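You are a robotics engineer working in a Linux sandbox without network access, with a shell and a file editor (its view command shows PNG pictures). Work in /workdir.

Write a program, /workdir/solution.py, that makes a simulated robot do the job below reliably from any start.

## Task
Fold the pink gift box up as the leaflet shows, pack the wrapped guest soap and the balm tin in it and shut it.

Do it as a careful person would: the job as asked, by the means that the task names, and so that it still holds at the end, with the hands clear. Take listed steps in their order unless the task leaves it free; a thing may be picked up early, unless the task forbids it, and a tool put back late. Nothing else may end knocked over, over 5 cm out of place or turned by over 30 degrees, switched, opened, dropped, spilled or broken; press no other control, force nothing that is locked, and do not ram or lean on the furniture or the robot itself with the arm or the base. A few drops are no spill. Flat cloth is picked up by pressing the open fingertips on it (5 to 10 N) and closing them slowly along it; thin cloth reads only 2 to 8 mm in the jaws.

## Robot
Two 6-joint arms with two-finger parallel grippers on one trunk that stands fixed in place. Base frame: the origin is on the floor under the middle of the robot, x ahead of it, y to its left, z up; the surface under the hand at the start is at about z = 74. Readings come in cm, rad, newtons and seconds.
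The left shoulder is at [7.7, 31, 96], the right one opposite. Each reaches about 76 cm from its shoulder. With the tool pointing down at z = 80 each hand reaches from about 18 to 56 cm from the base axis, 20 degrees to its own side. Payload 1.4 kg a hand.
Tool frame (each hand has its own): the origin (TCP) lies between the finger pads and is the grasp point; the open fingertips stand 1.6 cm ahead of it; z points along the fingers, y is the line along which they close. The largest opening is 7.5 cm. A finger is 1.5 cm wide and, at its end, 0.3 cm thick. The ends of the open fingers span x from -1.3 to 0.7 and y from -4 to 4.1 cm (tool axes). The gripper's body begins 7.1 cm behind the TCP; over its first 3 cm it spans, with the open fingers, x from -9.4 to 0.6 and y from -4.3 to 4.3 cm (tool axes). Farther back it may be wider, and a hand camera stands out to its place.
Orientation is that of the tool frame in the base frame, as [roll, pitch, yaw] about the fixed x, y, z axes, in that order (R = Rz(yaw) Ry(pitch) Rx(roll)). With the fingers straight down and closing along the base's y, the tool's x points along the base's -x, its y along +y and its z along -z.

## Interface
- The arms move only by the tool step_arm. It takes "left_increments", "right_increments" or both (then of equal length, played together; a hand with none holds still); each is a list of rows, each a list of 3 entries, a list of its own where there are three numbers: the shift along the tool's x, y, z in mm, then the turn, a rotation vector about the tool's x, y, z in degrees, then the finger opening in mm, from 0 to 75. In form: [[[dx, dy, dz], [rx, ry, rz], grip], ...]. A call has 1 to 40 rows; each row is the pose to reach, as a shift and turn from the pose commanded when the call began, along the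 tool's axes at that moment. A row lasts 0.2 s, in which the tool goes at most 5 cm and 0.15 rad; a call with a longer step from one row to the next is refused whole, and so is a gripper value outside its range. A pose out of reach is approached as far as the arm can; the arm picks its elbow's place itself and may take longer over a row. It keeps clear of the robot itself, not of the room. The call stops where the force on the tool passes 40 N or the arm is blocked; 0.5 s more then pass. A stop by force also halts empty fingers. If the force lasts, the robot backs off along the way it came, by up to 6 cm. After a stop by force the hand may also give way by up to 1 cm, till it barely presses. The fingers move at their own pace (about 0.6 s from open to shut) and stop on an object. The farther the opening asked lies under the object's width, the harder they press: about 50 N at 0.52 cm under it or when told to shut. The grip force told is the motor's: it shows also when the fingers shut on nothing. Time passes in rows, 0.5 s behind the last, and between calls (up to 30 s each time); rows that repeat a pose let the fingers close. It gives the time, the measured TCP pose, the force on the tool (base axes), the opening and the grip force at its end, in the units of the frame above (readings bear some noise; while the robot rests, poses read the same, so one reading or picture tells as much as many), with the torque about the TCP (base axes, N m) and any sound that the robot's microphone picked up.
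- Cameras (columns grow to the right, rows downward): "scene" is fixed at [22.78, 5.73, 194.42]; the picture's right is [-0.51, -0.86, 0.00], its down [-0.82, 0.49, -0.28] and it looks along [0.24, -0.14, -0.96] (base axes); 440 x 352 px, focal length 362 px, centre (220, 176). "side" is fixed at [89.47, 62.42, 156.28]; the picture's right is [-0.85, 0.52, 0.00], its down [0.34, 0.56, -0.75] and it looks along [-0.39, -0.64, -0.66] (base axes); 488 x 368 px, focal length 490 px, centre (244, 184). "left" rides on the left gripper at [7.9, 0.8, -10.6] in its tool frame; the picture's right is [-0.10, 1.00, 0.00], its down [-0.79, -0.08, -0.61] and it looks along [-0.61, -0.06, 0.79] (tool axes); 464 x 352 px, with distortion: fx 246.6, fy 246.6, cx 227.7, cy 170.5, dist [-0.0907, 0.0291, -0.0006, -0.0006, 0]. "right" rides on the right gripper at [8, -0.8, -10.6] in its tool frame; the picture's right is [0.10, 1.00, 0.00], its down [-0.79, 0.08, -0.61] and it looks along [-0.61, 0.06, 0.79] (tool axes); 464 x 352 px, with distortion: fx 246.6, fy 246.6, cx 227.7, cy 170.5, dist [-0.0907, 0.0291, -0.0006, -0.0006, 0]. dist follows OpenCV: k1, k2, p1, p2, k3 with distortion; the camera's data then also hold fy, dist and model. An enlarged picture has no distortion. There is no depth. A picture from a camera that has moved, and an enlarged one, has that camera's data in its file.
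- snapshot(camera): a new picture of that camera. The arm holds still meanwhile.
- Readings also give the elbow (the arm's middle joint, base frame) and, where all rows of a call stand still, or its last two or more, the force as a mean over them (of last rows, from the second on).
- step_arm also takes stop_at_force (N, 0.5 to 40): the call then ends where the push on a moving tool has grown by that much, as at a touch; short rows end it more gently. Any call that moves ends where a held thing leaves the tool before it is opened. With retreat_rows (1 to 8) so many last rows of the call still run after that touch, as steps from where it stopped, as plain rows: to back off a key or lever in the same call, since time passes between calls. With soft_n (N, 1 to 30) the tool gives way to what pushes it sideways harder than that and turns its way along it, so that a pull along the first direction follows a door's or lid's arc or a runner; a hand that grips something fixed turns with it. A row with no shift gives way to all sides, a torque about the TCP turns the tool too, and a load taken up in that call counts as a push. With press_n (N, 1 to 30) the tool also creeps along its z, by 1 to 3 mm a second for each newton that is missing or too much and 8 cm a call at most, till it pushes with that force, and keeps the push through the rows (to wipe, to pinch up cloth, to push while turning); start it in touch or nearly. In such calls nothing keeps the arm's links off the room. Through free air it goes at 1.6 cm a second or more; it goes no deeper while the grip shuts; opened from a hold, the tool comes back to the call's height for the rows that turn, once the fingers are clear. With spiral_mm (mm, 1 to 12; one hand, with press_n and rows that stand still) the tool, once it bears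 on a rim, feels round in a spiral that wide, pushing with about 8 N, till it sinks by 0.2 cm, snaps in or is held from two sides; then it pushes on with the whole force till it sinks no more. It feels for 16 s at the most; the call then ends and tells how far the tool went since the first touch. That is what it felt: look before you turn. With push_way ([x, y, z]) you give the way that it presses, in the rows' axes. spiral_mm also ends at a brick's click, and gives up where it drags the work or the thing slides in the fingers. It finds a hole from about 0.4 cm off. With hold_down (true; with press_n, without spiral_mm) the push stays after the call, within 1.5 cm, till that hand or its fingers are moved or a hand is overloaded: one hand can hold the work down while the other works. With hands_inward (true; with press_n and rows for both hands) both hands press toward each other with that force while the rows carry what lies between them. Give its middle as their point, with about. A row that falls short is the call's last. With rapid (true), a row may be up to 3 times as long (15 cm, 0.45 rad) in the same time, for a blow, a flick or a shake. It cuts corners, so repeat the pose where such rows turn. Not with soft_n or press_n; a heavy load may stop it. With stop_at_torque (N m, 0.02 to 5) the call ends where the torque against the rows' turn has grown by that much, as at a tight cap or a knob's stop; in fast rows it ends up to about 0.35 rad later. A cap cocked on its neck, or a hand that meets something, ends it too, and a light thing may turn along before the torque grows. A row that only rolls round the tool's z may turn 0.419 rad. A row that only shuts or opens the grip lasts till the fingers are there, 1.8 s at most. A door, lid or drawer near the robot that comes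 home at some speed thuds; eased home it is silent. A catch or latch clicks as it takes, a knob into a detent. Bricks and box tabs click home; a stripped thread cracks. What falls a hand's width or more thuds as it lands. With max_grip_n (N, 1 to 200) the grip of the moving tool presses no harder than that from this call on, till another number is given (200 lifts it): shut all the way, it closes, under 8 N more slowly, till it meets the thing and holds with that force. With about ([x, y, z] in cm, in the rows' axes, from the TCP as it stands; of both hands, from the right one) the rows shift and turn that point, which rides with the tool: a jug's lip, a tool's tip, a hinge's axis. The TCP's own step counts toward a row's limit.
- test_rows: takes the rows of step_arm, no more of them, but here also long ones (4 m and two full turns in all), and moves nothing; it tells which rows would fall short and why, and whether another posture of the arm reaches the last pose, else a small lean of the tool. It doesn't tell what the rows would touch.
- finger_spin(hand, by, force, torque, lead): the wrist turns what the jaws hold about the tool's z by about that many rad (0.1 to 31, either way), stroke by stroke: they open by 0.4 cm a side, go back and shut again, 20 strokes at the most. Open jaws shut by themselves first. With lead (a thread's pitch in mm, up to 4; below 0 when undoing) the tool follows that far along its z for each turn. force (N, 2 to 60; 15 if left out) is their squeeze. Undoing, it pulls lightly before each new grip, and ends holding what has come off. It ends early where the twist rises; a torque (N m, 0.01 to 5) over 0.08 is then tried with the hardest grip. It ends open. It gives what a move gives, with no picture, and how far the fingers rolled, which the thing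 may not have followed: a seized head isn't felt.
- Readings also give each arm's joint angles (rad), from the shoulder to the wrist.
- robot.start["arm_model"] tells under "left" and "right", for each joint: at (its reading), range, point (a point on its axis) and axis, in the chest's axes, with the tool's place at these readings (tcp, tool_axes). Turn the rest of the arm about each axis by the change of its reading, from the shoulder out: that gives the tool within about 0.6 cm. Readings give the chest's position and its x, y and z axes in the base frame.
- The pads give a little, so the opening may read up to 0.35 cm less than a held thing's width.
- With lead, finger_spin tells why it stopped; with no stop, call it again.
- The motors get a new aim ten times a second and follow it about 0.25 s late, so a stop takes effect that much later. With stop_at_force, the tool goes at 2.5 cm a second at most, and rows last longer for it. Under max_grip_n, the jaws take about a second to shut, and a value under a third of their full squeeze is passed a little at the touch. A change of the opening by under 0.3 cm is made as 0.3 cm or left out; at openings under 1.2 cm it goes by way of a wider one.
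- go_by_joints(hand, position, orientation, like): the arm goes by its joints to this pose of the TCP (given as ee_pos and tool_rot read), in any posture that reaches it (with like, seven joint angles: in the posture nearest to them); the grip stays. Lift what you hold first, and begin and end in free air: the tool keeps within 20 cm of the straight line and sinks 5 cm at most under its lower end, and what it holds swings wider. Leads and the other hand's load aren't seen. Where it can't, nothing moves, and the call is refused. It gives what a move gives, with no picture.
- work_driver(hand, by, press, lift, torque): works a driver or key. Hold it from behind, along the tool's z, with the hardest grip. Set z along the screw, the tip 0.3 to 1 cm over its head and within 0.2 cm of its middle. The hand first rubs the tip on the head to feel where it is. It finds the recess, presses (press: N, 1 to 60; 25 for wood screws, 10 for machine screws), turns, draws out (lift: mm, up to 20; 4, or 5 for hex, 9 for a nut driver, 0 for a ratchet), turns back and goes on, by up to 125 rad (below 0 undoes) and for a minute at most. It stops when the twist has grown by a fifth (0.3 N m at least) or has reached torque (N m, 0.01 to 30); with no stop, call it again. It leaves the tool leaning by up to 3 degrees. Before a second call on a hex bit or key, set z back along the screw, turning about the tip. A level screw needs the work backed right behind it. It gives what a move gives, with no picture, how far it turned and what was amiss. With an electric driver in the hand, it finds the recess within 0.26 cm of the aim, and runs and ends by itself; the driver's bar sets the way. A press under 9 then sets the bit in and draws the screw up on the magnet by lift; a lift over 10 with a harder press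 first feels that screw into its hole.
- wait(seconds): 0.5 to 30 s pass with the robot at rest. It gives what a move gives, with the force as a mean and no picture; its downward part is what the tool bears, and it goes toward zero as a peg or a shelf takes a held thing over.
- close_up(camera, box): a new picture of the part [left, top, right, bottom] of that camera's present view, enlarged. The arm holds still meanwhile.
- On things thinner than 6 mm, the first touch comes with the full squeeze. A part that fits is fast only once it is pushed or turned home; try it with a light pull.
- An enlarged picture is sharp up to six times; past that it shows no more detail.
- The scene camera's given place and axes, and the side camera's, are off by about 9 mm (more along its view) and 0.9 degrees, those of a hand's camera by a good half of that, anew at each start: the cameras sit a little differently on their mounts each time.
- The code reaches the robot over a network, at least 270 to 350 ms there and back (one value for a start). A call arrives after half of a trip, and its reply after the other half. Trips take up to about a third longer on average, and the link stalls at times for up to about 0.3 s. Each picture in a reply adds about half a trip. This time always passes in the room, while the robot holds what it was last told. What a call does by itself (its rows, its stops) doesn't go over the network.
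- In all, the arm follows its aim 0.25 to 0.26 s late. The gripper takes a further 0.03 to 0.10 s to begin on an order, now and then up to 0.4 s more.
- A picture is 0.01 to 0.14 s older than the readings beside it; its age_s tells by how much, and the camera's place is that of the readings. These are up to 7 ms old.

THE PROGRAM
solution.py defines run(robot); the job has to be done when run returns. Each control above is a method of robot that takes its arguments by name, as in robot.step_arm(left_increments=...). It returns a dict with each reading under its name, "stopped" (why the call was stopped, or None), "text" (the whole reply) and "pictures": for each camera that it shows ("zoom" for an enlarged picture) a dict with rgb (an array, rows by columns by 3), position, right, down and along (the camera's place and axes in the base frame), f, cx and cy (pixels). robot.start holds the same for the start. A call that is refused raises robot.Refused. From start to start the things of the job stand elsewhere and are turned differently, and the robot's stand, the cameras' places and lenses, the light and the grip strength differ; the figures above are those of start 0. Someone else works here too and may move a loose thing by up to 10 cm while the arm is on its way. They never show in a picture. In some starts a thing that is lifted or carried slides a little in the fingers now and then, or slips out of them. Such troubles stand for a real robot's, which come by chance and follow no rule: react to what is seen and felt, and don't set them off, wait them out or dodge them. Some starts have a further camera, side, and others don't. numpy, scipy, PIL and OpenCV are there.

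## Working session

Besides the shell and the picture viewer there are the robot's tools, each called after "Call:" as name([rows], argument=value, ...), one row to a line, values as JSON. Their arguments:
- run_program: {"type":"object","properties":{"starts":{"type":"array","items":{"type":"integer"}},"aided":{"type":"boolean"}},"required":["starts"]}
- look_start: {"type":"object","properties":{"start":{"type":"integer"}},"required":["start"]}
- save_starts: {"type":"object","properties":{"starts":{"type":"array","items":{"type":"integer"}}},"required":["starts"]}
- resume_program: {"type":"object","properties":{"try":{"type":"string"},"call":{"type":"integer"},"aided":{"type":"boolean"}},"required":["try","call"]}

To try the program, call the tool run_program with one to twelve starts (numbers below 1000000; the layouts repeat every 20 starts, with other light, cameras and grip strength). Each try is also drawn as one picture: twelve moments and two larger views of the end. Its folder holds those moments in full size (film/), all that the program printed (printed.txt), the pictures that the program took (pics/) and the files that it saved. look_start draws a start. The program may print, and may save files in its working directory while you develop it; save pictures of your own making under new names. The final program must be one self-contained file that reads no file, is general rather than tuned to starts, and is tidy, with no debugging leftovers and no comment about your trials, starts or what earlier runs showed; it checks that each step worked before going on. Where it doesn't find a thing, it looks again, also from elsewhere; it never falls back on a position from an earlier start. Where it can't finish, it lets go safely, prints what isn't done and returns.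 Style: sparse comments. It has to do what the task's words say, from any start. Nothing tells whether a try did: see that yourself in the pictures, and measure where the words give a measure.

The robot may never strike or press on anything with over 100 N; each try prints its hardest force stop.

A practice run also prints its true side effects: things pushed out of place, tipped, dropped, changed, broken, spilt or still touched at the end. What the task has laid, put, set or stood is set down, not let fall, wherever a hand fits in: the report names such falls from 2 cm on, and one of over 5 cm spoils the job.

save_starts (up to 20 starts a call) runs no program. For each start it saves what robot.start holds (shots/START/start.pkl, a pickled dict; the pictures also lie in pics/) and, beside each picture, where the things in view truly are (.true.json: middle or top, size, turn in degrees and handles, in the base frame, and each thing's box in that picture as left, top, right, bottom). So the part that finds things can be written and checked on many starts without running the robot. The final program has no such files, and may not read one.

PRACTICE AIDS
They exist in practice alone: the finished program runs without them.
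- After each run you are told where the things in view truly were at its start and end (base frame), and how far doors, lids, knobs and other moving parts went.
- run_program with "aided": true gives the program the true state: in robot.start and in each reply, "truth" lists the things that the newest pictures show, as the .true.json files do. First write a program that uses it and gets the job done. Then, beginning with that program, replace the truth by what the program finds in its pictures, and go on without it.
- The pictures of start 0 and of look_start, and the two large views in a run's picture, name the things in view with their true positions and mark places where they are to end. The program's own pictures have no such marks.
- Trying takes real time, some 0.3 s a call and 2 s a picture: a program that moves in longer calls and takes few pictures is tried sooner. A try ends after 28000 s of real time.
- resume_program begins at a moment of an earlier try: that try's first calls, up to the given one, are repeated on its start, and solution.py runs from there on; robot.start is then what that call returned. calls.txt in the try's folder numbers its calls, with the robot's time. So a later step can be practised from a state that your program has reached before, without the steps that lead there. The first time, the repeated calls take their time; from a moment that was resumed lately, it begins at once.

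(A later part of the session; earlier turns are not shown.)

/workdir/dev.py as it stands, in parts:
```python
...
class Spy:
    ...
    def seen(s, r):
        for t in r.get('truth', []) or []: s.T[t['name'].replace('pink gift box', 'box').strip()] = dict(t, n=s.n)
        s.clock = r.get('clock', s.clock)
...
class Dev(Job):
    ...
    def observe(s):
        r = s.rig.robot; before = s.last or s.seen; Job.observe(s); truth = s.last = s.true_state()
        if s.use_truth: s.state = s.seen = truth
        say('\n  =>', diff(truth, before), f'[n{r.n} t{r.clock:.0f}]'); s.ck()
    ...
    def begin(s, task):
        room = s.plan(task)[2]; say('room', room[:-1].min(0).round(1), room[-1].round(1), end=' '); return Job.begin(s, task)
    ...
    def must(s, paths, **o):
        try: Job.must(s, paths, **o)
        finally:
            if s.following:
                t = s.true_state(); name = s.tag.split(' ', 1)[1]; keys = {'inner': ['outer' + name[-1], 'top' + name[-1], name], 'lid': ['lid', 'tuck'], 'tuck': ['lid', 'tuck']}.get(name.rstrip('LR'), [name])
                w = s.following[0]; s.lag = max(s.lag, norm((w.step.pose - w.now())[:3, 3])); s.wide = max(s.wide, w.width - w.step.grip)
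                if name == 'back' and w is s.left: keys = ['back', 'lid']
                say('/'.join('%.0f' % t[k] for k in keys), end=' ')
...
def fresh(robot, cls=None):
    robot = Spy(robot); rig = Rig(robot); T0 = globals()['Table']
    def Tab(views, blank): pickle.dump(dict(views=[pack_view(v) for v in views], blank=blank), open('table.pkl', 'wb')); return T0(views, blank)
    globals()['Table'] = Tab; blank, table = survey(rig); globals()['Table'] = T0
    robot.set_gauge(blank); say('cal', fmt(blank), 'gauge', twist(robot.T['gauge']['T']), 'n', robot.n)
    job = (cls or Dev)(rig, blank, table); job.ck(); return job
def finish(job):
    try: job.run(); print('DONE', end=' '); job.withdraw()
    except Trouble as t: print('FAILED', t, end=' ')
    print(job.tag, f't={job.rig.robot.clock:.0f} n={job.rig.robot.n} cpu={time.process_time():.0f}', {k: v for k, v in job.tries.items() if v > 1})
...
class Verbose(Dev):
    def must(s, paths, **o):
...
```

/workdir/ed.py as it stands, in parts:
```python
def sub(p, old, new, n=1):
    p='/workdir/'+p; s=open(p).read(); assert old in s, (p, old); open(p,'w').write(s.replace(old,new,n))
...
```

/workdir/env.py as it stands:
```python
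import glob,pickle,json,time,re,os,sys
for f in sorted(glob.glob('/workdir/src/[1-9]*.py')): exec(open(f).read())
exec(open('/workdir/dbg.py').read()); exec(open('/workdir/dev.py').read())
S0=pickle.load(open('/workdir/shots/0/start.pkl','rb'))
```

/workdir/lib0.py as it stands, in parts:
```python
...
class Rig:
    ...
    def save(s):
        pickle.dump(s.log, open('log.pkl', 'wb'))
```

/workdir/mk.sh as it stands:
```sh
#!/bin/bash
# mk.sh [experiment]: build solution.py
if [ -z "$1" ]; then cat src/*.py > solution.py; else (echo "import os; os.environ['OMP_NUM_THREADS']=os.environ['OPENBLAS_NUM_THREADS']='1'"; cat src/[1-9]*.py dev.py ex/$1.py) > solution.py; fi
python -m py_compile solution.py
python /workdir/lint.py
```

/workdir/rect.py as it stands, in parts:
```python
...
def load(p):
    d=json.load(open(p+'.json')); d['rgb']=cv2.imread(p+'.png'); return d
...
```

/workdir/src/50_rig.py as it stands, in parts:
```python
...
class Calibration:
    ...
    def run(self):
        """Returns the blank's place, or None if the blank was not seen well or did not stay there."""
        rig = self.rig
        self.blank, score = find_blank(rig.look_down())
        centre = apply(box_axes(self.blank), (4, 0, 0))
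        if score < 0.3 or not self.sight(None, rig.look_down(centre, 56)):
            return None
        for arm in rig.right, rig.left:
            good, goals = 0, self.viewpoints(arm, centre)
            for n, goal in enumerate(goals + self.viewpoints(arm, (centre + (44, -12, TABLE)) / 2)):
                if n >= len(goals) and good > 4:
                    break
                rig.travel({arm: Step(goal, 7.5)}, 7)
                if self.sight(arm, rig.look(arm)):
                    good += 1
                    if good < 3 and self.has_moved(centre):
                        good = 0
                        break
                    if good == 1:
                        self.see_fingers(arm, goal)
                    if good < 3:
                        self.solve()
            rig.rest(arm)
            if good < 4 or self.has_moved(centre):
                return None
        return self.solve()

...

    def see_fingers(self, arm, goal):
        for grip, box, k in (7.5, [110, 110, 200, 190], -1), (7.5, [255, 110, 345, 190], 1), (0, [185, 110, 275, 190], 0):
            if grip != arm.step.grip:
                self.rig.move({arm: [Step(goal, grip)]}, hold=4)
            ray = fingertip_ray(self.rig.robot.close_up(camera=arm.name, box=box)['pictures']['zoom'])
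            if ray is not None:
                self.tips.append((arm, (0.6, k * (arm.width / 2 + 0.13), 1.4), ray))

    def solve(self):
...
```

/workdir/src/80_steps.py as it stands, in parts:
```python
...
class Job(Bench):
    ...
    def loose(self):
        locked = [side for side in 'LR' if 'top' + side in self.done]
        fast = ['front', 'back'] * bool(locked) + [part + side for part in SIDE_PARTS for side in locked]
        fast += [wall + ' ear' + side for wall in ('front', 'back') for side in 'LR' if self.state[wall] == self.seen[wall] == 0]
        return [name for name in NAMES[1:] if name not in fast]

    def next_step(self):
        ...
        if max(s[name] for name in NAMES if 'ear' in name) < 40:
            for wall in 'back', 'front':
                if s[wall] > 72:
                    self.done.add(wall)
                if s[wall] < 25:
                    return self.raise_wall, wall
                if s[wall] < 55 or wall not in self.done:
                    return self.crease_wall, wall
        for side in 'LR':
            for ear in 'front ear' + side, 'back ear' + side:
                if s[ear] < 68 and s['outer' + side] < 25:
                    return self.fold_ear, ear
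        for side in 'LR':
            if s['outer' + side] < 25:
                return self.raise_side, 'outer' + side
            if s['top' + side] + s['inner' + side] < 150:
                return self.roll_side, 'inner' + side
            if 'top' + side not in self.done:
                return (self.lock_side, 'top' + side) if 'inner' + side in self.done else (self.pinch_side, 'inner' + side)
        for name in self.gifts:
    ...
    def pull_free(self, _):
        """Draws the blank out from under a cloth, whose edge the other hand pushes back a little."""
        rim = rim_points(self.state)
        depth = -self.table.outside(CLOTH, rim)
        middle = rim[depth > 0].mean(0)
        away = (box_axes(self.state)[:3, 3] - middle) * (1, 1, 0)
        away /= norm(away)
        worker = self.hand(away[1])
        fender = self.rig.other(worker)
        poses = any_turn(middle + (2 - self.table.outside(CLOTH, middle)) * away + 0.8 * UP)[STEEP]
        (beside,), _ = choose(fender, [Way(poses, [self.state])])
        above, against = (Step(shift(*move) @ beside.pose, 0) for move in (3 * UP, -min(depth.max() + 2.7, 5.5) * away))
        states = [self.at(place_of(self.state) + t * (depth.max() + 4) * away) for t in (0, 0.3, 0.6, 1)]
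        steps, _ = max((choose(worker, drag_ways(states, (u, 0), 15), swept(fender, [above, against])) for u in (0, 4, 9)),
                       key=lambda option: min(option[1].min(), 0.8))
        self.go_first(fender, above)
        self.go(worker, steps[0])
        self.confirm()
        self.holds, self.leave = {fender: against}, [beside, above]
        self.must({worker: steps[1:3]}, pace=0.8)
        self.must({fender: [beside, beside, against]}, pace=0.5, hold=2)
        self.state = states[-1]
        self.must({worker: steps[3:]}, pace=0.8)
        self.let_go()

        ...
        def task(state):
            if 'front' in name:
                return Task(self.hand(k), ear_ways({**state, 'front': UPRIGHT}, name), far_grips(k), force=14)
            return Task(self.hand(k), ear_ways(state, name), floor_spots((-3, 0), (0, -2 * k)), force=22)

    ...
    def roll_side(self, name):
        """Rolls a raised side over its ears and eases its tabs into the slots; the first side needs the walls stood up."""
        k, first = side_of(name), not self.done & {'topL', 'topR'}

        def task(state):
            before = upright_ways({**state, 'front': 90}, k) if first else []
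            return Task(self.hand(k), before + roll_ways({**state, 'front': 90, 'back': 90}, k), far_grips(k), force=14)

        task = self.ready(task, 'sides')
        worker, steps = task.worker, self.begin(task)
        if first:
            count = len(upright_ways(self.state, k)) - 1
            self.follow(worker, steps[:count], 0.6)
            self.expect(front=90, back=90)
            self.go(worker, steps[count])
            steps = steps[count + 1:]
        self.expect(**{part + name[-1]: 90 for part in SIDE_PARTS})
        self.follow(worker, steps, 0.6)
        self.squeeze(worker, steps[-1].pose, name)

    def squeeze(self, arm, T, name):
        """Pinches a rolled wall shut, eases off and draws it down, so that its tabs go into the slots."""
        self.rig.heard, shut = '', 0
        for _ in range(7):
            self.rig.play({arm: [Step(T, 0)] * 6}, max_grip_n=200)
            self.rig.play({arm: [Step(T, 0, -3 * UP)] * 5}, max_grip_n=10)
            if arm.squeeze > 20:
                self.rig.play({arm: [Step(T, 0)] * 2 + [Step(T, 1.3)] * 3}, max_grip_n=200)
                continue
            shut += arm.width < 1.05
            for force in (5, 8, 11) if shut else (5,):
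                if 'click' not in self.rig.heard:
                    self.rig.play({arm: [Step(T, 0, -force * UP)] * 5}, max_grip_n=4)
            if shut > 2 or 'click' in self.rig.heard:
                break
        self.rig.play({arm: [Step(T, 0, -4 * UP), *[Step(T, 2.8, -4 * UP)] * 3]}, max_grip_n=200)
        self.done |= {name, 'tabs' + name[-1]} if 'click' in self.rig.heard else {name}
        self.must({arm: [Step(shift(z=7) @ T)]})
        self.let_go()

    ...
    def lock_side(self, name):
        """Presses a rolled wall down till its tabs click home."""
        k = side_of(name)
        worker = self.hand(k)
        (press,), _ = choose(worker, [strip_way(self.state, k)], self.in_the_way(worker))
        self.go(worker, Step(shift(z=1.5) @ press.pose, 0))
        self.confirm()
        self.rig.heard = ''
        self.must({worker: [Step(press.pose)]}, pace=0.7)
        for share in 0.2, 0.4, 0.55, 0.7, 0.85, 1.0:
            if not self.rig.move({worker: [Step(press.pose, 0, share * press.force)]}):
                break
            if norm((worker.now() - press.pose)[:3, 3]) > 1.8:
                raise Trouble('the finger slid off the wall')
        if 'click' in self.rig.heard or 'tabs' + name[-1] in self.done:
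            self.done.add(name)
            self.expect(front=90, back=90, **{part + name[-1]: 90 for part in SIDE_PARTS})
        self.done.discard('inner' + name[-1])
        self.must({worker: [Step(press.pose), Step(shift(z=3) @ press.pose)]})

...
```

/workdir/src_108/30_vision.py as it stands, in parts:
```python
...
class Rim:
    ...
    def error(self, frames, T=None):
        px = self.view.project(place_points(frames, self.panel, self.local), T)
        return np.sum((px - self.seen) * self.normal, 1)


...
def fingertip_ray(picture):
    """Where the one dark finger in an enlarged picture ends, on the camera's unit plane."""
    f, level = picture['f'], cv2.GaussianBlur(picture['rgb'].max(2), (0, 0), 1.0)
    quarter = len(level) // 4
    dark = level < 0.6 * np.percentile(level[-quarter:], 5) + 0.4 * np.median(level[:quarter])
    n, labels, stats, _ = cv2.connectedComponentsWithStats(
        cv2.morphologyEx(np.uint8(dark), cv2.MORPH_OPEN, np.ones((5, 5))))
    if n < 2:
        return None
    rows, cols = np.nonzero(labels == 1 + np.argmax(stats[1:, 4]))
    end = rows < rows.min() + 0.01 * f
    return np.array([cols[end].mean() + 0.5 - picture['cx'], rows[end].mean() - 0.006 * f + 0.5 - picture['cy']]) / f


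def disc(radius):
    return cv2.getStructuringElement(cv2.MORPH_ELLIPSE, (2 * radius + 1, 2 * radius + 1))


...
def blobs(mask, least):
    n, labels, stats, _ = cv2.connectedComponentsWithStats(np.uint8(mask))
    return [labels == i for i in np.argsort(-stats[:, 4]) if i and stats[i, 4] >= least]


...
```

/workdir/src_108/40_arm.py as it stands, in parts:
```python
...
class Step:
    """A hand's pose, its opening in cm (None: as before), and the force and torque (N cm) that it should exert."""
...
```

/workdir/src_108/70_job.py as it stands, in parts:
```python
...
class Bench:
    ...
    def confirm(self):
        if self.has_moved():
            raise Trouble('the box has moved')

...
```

View /workdir/v/a.png

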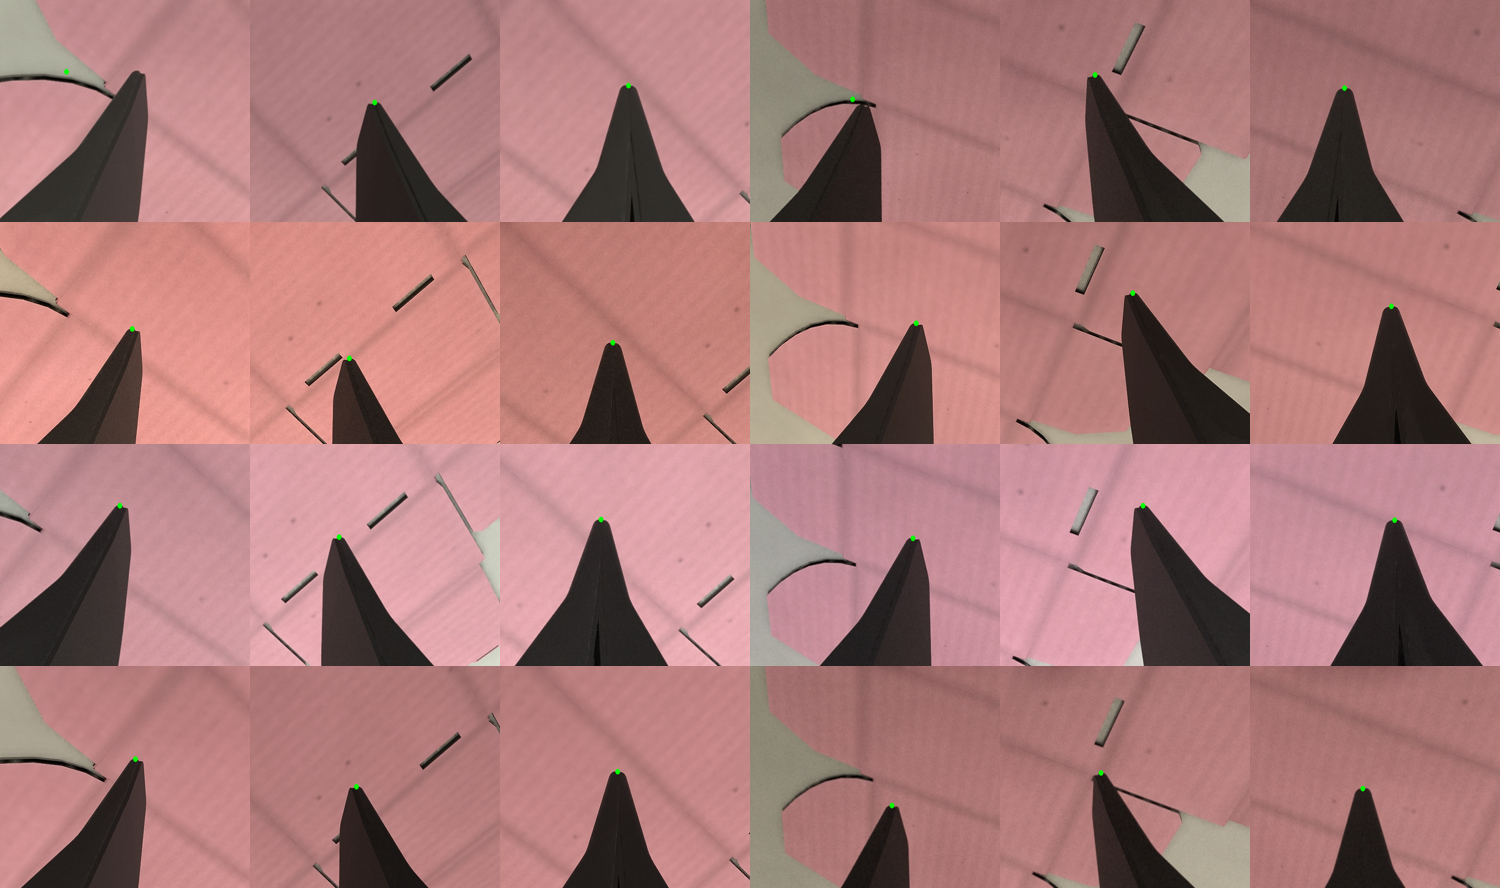

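```bash
cd /workdir; cat > t88.py <<'E'
from env import *
from PIL import Image, ImageDraw
def new(picture):
    f, level = picture['f'], cv2.GaussianBlur(picture['rgb'].max(2), (0, 0), 1.0)
    quarter = len(level) // 4
    dark = np.uint8(level < 0.6 * np.percentile(level[-quarter:], 5) + 0.4 * np.median(level[:quarter]))
    fingers = blobs(cv2.morphologyEx(dark, cv2.MORPH_OPEN, disc(int(0.006 * f))), 100)
    if not fingers:
        return None
    rows, cols = np.nonzero(cv2.dilate(np.uint8(fingers[0]), disc(2)) & cv2.morphologyEx(dark, cv2.MORPH_OPEN, np.ones((5, 5))))
    end = rows < rows.min() + 0.01 * f
    return np.array([cols[end].mean() + 0.5 - picture['cx'], rows[end].mean() - 0.006 * f + 0.5 - picture['cy']]) / f
D=[];bad=[];seen=set()
for r in sorted(glob.glob('runs/*'))[::-1]:
    s=r.split('start')[1]
    if s in seen or int(r[5:8])<84: continue
    seen.add(s)
    for f in sorted(glob.glob(f'{r}/pics/0[0-6]*_zoom.json')):
        d=json.load(open(f))
        if d['position'][2]>135: continue
        m=Image.open(f[:-4]+'png').convert('RGB'); d['rgb']=np.array(m); a,b=fingertip_ray(d),new(d)
        D.append(b-a)
        if norm(b-a)>.0015:
            for ray,c in (a,'lime'),(b,'yellow'):
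                x,y=ray*d['f']+(d['cx'],d['cy']); ImageDraw.Draw(m).ellipse((x-3,y-3,x+3,y+3),fill=c)
            x,y=b*d['f']+(d['cx'],d['cy']); m=m.crop((x-110,y-80,x+110,y+100)); ImageDraw.Draw(m).text((2,2),r[5:],fill='blue'); bad.append(m)
D=np.array(D); print(len(D),d['f'],d['rgb'].shape,np.percentile(D,[5,50,95],axis=0)*1000,len(bad))
W=Image.new('RGB',(220*6,180*((len(bad[:24])+5)//6)))
for i,m in enumerate(bad[:24]): W.paste(m,(220*(i%6),180*(i//6)))
W.save('v/a.png')
E
export OMP_NUM_THREADS=1 OPENBLAS_NUM_THREADS=1; python t88.py
```

```text
Traceback (most recent call last):
  File "/workdir/t88.py", line 27, in <module>
    D=np.array(D); print(len(D),d['f'],d['rgb'].shape,np.percentile(D,[5,50,95],axis=0)*1000,len(bad))
                                       ~^^^^^^^
KeyError: 'rgb'
```

View /workdir/v/a.png

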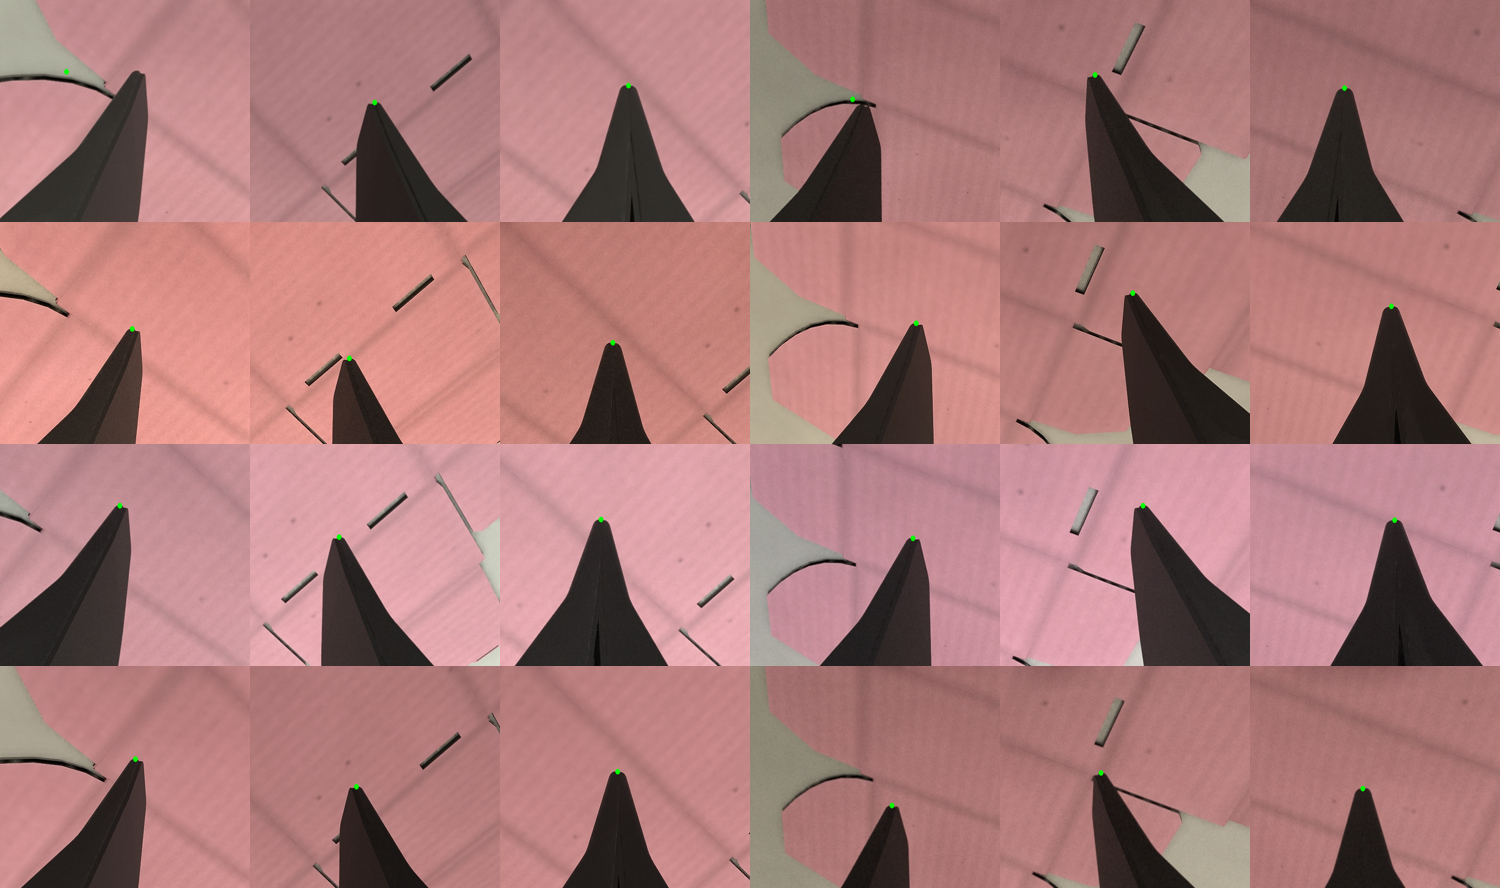

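```bash
cd /workdir; sed -i "s/print(len(D),d\['f'\],d\['rgb'\].shape,/print(len(D),/" t88.py; export OMP_NUM_THREADS=1 OPENBLAS_NUM_THREADS=1; python t88.py && python -c "
from PIL import Image; print(Image.open('/workdir/v/a.png').size)"
```

```text
300 [[0. 0.]
 [0. 0.]
 [0. 0.]] 5
(1320, 180)
```

View /workdir/v/a.png

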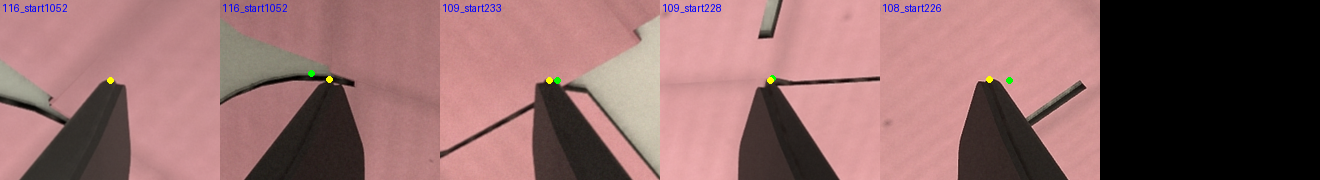

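```bash
cd /workdir; python - <<'E'
from ed import *
sub('src/30_vision.py','''    dark = level < 0.6 * np.percentile(level[-quarter:], 5) + 0.4 * np.median(level[:quarter])
    n, labels, stats, _ = cv2.connectedComponentsWithStats(
        cv2.morphologyEx(np.uint8(dark), cv2.MORPH_OPEN, np.ones((5, 5))))
    if n < 2:
        return None
    rows, cols = np.nonzero(labels == 1 + np.argmax(stats[1:, 4]))
''','''    dark = np.uint8(level < 0.6 * np.percentile(level[-quarter:], 5) + 0.4 * np.median(level[:quarter]))
    thick = blobs(cv2.morphologyEx(dark, cv2.MORPH_OPEN, disc(int(0.006 * f))), 100)
    if not thick:
        return np.full(2, np.nan)
    rows, cols = np.nonzero(cv2.dilate(np.uint8(thick[0]), disc(2)) & cv2.morphologyEx(dark, cv2.MORPH_OPEN, np.ones((5, 5))))
''')
E
cat > t89.py <<'E'
from env import *
from PIL import Image
D=[];seen=set()
for r in sorted(glob.glob('runs/*'))[::-1]:
    s=r.split('start')[1]
    if s in seen or int(r[5:8])<84: continue
    seen.add(s); R=[]
    for f in sorted(glob.glob(f'{r}/pics/0[0-6]*_zoom.json')):
        d=json.load(open(f))
        if d['position'][2]>135: continue
        d['rgb']=np.array(Image.open(f[:-4]+'png').convert('RGB')); R.append(fingertip_ray(d))
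    for i in range(0,len(R)-2,3): D.append([i//3%2,*((R[i]+R[i+1])/2-R[i+2]),norm(R[i]-R[i+1])])
D=np.array(D)
for k in 0,1: print(np.percentile(D[D[:,0]==k,1:],[0,5,50,95,100],axis=0).T*1000)
E
export OMP_NUM_THREADS=1 OPENBLAS_NUM_THREADS=1; python t89.py
```

```text
[[ -6.43  -5.54  -4.5   -3.76  -3.45]
 [ -2.48  -0.23   0.3    0.64   0.79]
 [507.65 510.07 551.04 601.85 626.8 ]]
[[  3.42   3.77   4.76   5.54   5.75]
 [ -0.88  -0.42   0.22   0.62   0.66]
 [508.94 514.31 554.71 590.56 611.09]]
```

```bash
cd /workdir; python - <<'E'
from ed import *
sub('src/50_rig.py','''            good, goals = 0, self''','''            good, fingers, goals = 0, False, self''')
sub('src/50_rig.py','''                if n >= len(goals) and good > 4:''','''                if n >= len(goals) and good > 4 and fingers:''')
sub('src/50_rig.py','''                    if good == 1:
                        self.see_fingers(arm, goal)
''','''                    fingers = fingers or self.see_fingers(arm, goal)
''')
sub('src/50_rig.py','''            if good < 4 or self''','''            if good < 4 or not fingers or self''')
sub('src/50_rig.py','''    def see_fingers(self, arm, goal):
''','''    def see_fingers(self, arm, goal):
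        """Notes where the open and the shut fingertips show, if the shut ones lie midway; tells whether they do."""
        tips, rays = [], []
''')
sub('src/50_rig.py','''            ray = fingertip_ray(self.rig.robot.close_up(camera=arm.name, box=box)['pictures']['zoom'])
            if ray is not None:
                self.tips.append((arm, (0.6, k * (arm.width / 2 + 0.13), 1.4), ray))
''','''            rays.append(fingertip_ray(self.rig.robot.close_up(camera=arm.name, box=box)['pictures']['zoom']))
            tips.append((arm, (0.6, k * (arm.width / 2 + 0.13), 1.4), rays[-1]))
        midway = (abs((rays[0] + rays[1]) / 2 - rays[2]) < (0.01, 0.004)).all()
        self.tips += tips if midway else []
        return midway
''')
sub('src/80_steps.py','''        fast += [wall + ' ear' + side for wall in ('front', 'back') for side in 'LR' if self.state[wall] == self.seen[wall] == 0]
''','''        for side in 'LR':
            for wall, part in ('front', 'front ear'), ('back', 'back ear'), ('outer' + side, 'top'), ('outer' + side, 'inner'):
                fast += [part + side] * (self.state[wall] == self.seen[wall] == 0)
''')
sub('src/80_steps.py','''        self.rig.heard, shut = '', 0
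''','''        shut = 0
''')
sub('src/80_steps.py','''        worker, steps = task.worker, self.begin(task)
        if first:''','''        worker, steps = task.worker, self.begin(task)
        self.rig.heard = ''
        if first:''')
sub('src/80_steps.py','''        self.done |= {name, 'tabs' + name[-1]} if 'click' in self.rig.heard else {name}
''','''        self.done.add(name)
''')
sub('src/80_steps.py','''        self.confirm()
        self.rig.heard = ''
        self.must({worker: [Step(press.pose)]}, pace=0.7)''','''        self.confirm()
        self.must({worker: [Step(press.pose)]}, pace=0.7)''')
sub('src/80_steps.py','''        if 'click' in self.rig.heard or 'tabs' + name[-1] in self.done:
            self.done.add(name)
''','''        if 'click' in self.rig.heard or self.failures > 3 and self.state['outer' + name[-1]] > 86:
            self.done.add(name)
            self.rig.heard = ''
''')
sub('src/80_steps.py','''"""Presses a rolled wall down till its tabs click home."""''','''"""Presses a rolled wall down till its tabs have clicked home, or it has stood upright after several presses."""''')
E
grep -n "heard\|tabs'" src/*.py; sed -n '/def roll_side/,/def grip_costs/p' src/80_steps.py | head -5; python lg.py '116:*' - 250 | grep -v "^==" | grep "back off\|UNCLEAR\|err[0-9]\|MOVED" | cut -c1-330
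```

```text
src/50_rig.py:52:        self.heard = self.stopped = ''
src/50_rig.py:89:            self.heard, self.stopped = self.heard + reply['text'], reply['stopped'] or ''
src/80_steps.py:190:        self.rig.heard = ''
src/80_steps.py:212:                if 'click' not in self.rig.heard:
src/80_steps.py:214:            if shut > 2 or 'click' in self.rig.heard:
src/80_steps.py:241:        if 'click' in self.rig.heard or self.failures > 3 and self.state['outer' + name[-1]] > 86:
src/80_steps.py:243:            self.rig.heard = ''
    def roll_side(self, name):
        """Rolls a raised side over its ears and eases its tabs into the slots; the first side needs the walls stood up."""
        k, first = side_of(name), not self.done & {'topL', 'topR'}

        def task(state):
drag [35 -9 -88] [63]>> stopped in row 17 (left hand): the force on the tool passed its limit at 40 N (the readings are from after the !! back off  => x=31.7 y=-13.2 yaw=-71.0 [n74]
raise_wall back drag [35 -9 -88] err88 tR+179  => x=32.8 y=-9.9 yaw=-85.0 [n88]
r1.0/1.6 ~0>0 lag1.8 err129 tR+99  => [n129]
raise_wall back r1.0/1.6 ~0>0 lag2.0 err170 tR+95  => [n170]
crease_tuck tuck r0.8/0.9 MOVED [-0.4 0.1 0.1] err [-0.5 0.1 -0.1] ~68/81>48/48 lag1.0  => back=89 tuck=48 [n969]
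tuck_in tuck r0.7/1.9 ~67/114>73/98 lag1.3 78/97 92/88 92/88 92/88 91/88 lag1.9 err999 wR+14  => front=89 lid=89 tuck=90 x=30.7 [n999]
press_lid lid ~92/88>92/88 lag0.7 err1016 wR+15  => back=91 lid=92 tuck=88 [n1016]
drag [35 -6 -88] err81 tR+180  => x=31.0 y=-7.8 yaw=-80.8 [n81]
r1.0/1.1 ~2>0 lag1.7 err123 tR+180  => [n123]
raise_wall back r1.0/1.1 ~93>41 lag0.9 err166 tR+180  => back=41 lid=11 [n166]
crease_wall back r1.0/0.6 ~137>137 lag0.6 142 lag0.4 ~145/10>146/-8 lag0.5 ~151>88 lag0.9 err212 tR+182  => back=88 lid=-7 tuck=-1 beL=-19 beR=-19 y=-5.7 [n212]
tuck_in tuck r0.7/1.9 ~66/118>72/98 lag1.3 72/101 74/100 76/99 77/102 75/103 lag2.5 err942 wR+15  => front=88 lid=73 tuck=101 x=32.4 [n942]
press_lid lid ~87/92>91/88 lag0.7 err959 wR+14  => back=91 lid=91 tuck=88 [n959]
drag [35 -9 -88] err70 tR+207  => x=30.0 y=-13.8 yaw=-70.0 [n70]
drag [35 -9 -88] err84 tR+180  => y=-11.4 yaw=-77.5 [n84]
r0.9/1.1 ~98>44 lag1.0 err126 tR+178  => back=44 lid=5 [n126]
crease_wall back r0.9/0.6 ~136>136 lag0.8 141 lag0.8 ~144/-3>145/-11 lag0.4 ~151>88 lag0.8 err172 tR+178  => back=88 lid=-5 tuck=-1 beL=-18 beR=-18 y=-9.3 [n172]
r1.2/1.0 MOVED [-0.3 0.1 -0.2] err [-0.1 0.3 -0.1] ~169>88 lag0.8  => feL=88 feR=-2 [n304]
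press_lid lid ~86/93>91/88 lag1.0 err927 wR-18  => front=89 back=91 lid=91 tuck=88 [n927]
drag [35 -15 -100] err69 tR+91  => x=32.6 y=-16.0 yaw=-85.4 [n69]
r0.7/1.4 ~96>42 lag1.0 err109 tR+91  => back=42 lid=7 [n109]
crease_wall back r0.9/0.7 ~138>138 lag0.7 143 lag0.5 ~146/7>147/-8 lag0.4 ~152>89 lag0.8 err156 tR+80  => back=89 lid=-7 tuck=-1 beL=-22 beR=-22 y=-14.1 [n156]
r0.8/0.8 0 0 0 [182]>> stopped in row 2 (right hand): the force on the tool passed its limit at 40 N (the readings are from after the 0 lag0.4 !! back off  => [n195]
raise_wall front r0.6/0.8 ~1>0 [217]>> stopped in row 2 (right hand): the force on the tool passed its limit at 40 N (the readings are from after the 0 lag0.5 !! back off  => x=42.7 y=-18.3 yaw=-39.3 [n230]
fold_wing wingL r2.0/1.4 MOVED [0.2 0.1 -1.3] err [0.2 0.1 -1.2] ~172>91 lag0.7  => wL=90 [n846]
fold_wing wingR r1.4/1.5 MOVED [-0.2 -0.1 -1.3] err [0 0.1 -1] ~166>93 lag0.5  => wR=87 [n900]
press_lid lid ~92/88>91/88 lag0.9 err1003 wL-15  => lid=91 tuck=88 [n1003]
```

```bash
cd /workdir; ./mk.sh full; awk '$1>=176 && $1<=184 || $1>=208 && $1<=219' runs/116_start232/trace.txt | sed 's/| soap.*| left/|L/' | cut -c1-190; for r in 108_start222 108_start227 108_start237 109_start228 109_start229; do echo $r; head -5 runs/$r/printed.txt; done; grep -i "stop" runs/109_start228/calls.txt | head -3
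```

```text
176 454 close_up x=41.7 y=-16.7 yaw=-41.1 back=79 back earL=-22 back earR=-22 lid=-8 tuck=-1 |L w0.00 g0 [0] | right w0.00 g0 [0]
177 458 step_arm x=41.7 y=-16.7 yaw=-41.1 back=79 back earL=-22 back earR=-22 lid=-8 tuck=-1 |L w7.16 g0 [35.4 -7.6 80.2] | right w0.00 g46 [ 39.9 -21.2  75.4]
178 460 step_arm x=41.7 y=-16.7 yaw=-41.1 back=79 back earL=-22 back earR=-22 lid=-8 tuck=-1 |L w7.16 g0 [35.5 -7.8 78.4] | right w0.00 g46 [ 39.9 -21.2  75.4]
179 461 step_arm x=41.7 y=-16.7 yaw=-41.1 back=79 back earL=-22 back earR=-22 lid=-8 tuck=-1 |L w7.16 g0 [35.6 -7.8 76.3] | right w0.00 g46 [ 39.9 -21.2  75.4]
180 462 step_arm x=41.7 y=-16.7 yaw=-41.2 back=79 back earL=-22 back earR=-22 lid=-8 tuck=-1 |L w7.16 g0 [35.6 -7.6 76. ] | right w0.00 g46 [ 39.9 -21.2  75.4]
181 463 step_arm x=41.7 y=-16.7 yaw=-41.2 back=79 back earL=-22 back earR=-22 lid=-8 tuck=-1 |L w7.18 g1 [36.  -7.8 75.9] | right w0.00 g46 [ 39.9 -21.2  75.4]
182 465 step_arm x=41.9 y=-16.8 yaw=-41.2 back=79 back earL=-22 back earR=-22 lid=-8 tuck=-1 |L w7.16 g0 [36.7 -8.4 76.1] | right w0.00 g0 [ 40.6 -20.8  76. ]
183 467 step_arm x=41.9 y=-16.8 yaw=-41.2 back=79 back earL=-22 back earR=-22 lid=-8 tuck=-1 |L w7.16 g0 [35.9 -7.8 77.9] | right w0.00 g0 [ 40.5 -20.8  76. ]
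184 469 step_arm x=41.8 y=-16.8 yaw=-41.2 back=79 back earL=-22 back earR=-22 lid=-8 tuck=-1 |L w7.16 g0 [35.9 -7.8 77.8] | right w0.00 g0 [ 38.9 -21.8  77.4]
208 542 step_arm x=41.9 y=-16.8 yaw=-41.3 back=79 back earL=-22 back earR=-22 lid=-8 tuck=-1 |L w7.22 g3 [37.4 -9.  76. ] | right w0.00 g46 [ 40.  -21.3  75.4]
209 544 step_arm x=41.9 y=-16.8 yaw=-41.3 back=79 back earL=-22 back earR=-22 lid=-8 tuck=-1 |L w7.20 g2 [36.9 -8.6 77. ] | right w0.00 g45 [ 40.  -21.3  75.4]
210 545 step_arm x=41.9 y=-16.8 yaw=-41.3 back=79 back earL=-22 front=1 back earR=-22 lid=-8 tuck=-1 |L w7.20 g0 [36.1 -8.  77.6] | right w0.00 g46 [ 40.  -21.3  75.4]
211 547 step_arm x=41.9 y=-16.8 yaw=-41.3 back=79 back earL=-22 front=1 back earR=-22 lid=-8 tuck=-1 |L w7.16 g0 [35.9 -7.9 77.5] | right w0.00 g46 [ 40.  -21.4  75.4]
212 548 step_arm x=41.9 y=-16.8 yaw=-41.3 back=79 back earL=-22 front=1 back earR=-22 lid=-8 tuck=-1 |L w7.16 g0 [35.  -7.1 77.4] | right w0.00 g46 [ 40.  -21.4  75.4]
213 550 step_arm x=41.9 y=-16.8 yaw=-41.3 back=79 back earL=-22 front=1 back earR=-22 lid=-8 tuck=-1 |L w7.16 g0 [35.2 -7.4 77.1] | right w0.00 g46 [ 40.  -21.4  75.4]
214 551 step_arm x=41.9 y=-16.8 yaw=-41.3 back=79 back earL=-22 front=1 back earR=-22 lid=-8 tuck=-1 |L w7.16 g0 [35.5 -7.8 75.9] | right w0.00 g46 [ 40.  -21.4  75.4]
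215 552 step_arm x=41.9 y=-16.8 yaw=-41.3 back=79 back earL=-22 front=1 back earR=-22 lid=-8 tuck=-1 |L w7.16 g0 [35.7 -7.8 75.9] | right w0.00 g46 [ 40.  -21.4  75.4]
216 553 step_arm x=41.9 y=-16.8 yaw=-41.3 back=79 back earL=-22 back earR=-22 lid=-8 tuck=-1 |L w7.18 g1 [36.1 -8.2 75.9] | right w0.00 g46 [ 40.1 -21.4  75.4]
217 555 step_arm x=42.0 y=-16.9 yaw=-41.4 back=79 back earL=-22 back earR=-22 lid=-8 tuck=-1 |L w7.16 g0 [36.5 -8.5 76. ] | right w0.00 g0 [ 41.1 -20.9  76.1]
218 561 step_arm x=42.8 y=-18.0 yaw=-38.5 back=79 back earL=-22 back earR=-22 lid=-8 tuck=-1 |L w7.16 g0 [36.4 -8.3 77.8] | right w0.00 g0 [ 40.8 -21.   75.9]
219 563 step_arm x=42.7 y=-18.1 yaw=-38.7 back=79 back earL=-22 back earR=-22 lid=-8 tuck=-1 |L w7.16 g0 [36.4 -8.3 77.7] | right w0.00 g0 [ 38.7 -21.9  77.2]
108_start222
Trying again: no free way was found for the right arm
Trying again: a move was cut short
Trying again: the finger slid off the wall
The box is folded, packed and shut.
108_start227
The box is folded, packed and shut.
108_start237
Trying again: a move was cut short
Trying again: the box has moved
The box is folded, packed and shut.
109_start228
The box is folded, packed and shut.
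109_start229
The box is folded, packed and shut.
```

```bash
cd /workdir
cat > ex/cal.py <<'E'
def run(robot):
    job = fresh(robot); job.observe()
    for a in job.rig.arms: print(np.degrees(a.error[:6]).round(1), a.error[15:18].round(2))
    job.stop = 'crease_wall'; finish(job); print(open('log.txt').read()[-500:])
E
./mk.sh cal
```

```text
(no output)
```

Call:
run_program(starts=[1052], aided=true)

```text
start 1052: the program ran to its end; ended at 261 s after 119 calls; force stops 0; side effects: none; picture: runs/117_start1052/film.png
truly, at the start (base frame, cm): pink gift box middle [24.0, -5.3, 74.1], turned -121.0 degrees; wrapped guest soap middle [25.5, 30.8, 75.4], turned 6.0 degrees; pink gift box inside top [24.4, -5.5, 74.3], turned -121.0 degrees; balm tin middle [34.9, 31.8, 75.3], turned 6.0 degrees; pink gift box left outer wall middle [30.3, 5.2, 74.1], turned to -0.0 degrees (shut 90.0, open 0.0); pink gift box back wall middle [31.8, -10.0, 74.1], turned to -0.0 degrees (shut 90.0, open 0.0); pink gift box left back ear middle [37.3, -0.5, 74.1], turned to 0.0 degrees (shut 90.0, open 0.0); pink gift box left wall top middle [32.3, 8.4, 74.1], turned to 0.0 degrees (shut 90.0, open 0.0); pink gift box front wall middle [16.3, -0.6, 74.1], turned to 0.0 degrees (shut 90.0, open 0.0); pink gift box left front ear middle [22.1, 8.7, 74.1], turned to -0.0 degrees (shut 90.0, open 0.0); pink gift box left inner wall middle [34.2, 11.6, 74.1], turned to 0.0 degrees (shut 90.0, open 0.0); pink gift box right outer wall middle [17.7, -15.8, 74.1], turned to -0.0 degrees (shut 90.0, open 0.0); pink gift box left lid wing middle [44.6, -5.8, 74.1], turned to 0.0 degrees (shut 90.0, open 0.0); pink gift box lid middle [39.4, -14.5, 74.1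], turned to -0.0 degrees (shut 90.0, open 0.0); pink gift box right back ear middle [26.0, -19.3, 74.1], turned to 0.0 degrees (shut 90.0, open 0.0); pink gift box right front ear middle [10.7, -10.1, 74.1], turned to -0.0 degrees (shut 90.0, open 0.0)
truly, at the end (base frame, cm): pink gift box middle [33.1, -6.3, 74.1], turned -176.0 degrees; wrapped guest soap middle [25.5, 30.8, 75.4], turned 6.0 degrees; pink gift box inside top [33.2, -6.7, 74.3], turned -176.0 degrees; balm tin middle [34.9, 31.8, 75.3], turned 6.0 degrees; pink gift box tuck flap middle [34.7, -26.6, 88.9], turned to 1.4 degrees (shut 90.0, open 0.0); pink gift box right lid wing middle [24.1, -21.4, 82.8], turned to 0.1 degrees (shut 90.0, open 0.0); pink gift box lid middle [34.3, -20.7, 82.8], turned to 0.8 degrees (shut 90.0, open 0.0); pink gift box right back ear middle [22.8, -15.2, 76.4], turned to 0.1 degrees (shut 90.0, open 0.0); pink gift box left lid wing middle [44.4, -19.8, 82.8], turned to 0.1 degrees (shut 90.0, open 0.0); pink gift box back wall middle [33.8, -14.4, 76.5], turned to 44.6 degrees (shut 90.0, open 0.0); pink gift box right front ear middle [21.5, 1.7, 74.2], turned to 0.1 degrees (shut 90.0, open 0.0); pink gift box front wall middle [32.4, 2.6, 74.2], turned to 0.4 degrees (shut 90.0, open 0.0); pink gift box right outer wall middle [20.9, -7.3, 74.2], turned to 0.0 degrees (shut 90.0, open 0.0); pink gift box right wall top middle [17.2, -7.6, 74.2], turned to 0.0 degrees (shut 90.0, open 0.0); pink gift box right inner wall middle [13.5, -7.9, 74.2], turned to 0.0 degrees (shut 90.0, open 0.0); pink gift box left back ear middle [44.7, -13.4, 76.4], turned to 0.1 degrees (shut 90.0, open 0.0)
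truly, parts that move: pink gift box left outer wall turns from 90 (shut) to 0 (open) degrees: -0 at the start, -0 to -0 on the way, 0 at the end; pink gift box back wall turns from 90 (shut) to 0 (open) degrees: -0 at the start, -0 to 100.9 on the way, 44.6 at the end; pink gift box left back ear turns from 90 (shut) to 0 (open) degrees: 0 at the start, 0 to 0.1 on the way, 0.1 at the end; pink gift box left wall top turns from 90 (shut) to 0 (open) degrees: 0 at the start, 0 to 0.2 on the way, 0.2 at the end; pink gift box front wall turns from 90 (shut) to 0 (open) degrees: 0 at the start, 0 to 0.4 on the way, 0.4 at the end; pink gift box left front ear turns from 90 (shut) to 0 (open) degrees: -0 at the start, -0 to -0 on the way, 0 at the end; pink gift box left inner wall turns from 90 (shut) to 0 (open) degrees: 0 at the start, 0 to 0 on the way, 0 at the end; pink gift box right outer wall turns from 90 (shut) to 0 (open) degrees: -0 at the start, -0 to -0 on the way, 0 at the end
[-0.2 -0.4 -0.1 -1.6 -1.1 -0.7] [0.45 0.06 0.46]
[-0.4 -0.2 -0.2 -0.6 -0.8 -1.3] [-0.12  0.08  0.86]
FAILED stop crease_wall back t=260 n=119 cpu=41 {}
cal x=24.3 y=-5.3 yaw=-31.3 gauge [ 0.3   0.11  0.    0.    0.   -0.  ] n 43

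  =>  [n51 t82]
# raise_wall back drag [ 35.  -3. -88.] 
  => x=32.0 y=-17.5 yaw=-58.8 [n65 t137]
drag [ 35.  -3. -88.] 
  => x=33.4 y=-6.3 yaw=-85.8 [n79 t178]
room [1.3 2.5 2.  2.5] [1.6 2.6 2.  1.9] -0 -0 -0 -0 0 0 0 -0 -0 -0 -0 -0 -0 0 1 2 7 20 37 59 80 101 75 45 45 lag1.3 
  => back=45 [n119 t260]
```

```bash
cd /workdir; ./mk.sh; python lint.py u; cp solution.py final_118.py; rm -rf src_118; cp -r src src_118; awk 'length>140' solution.py | wc -l; grep -n "truth\|open(\|pickle" solution.py
```

```text
unused []
0
```

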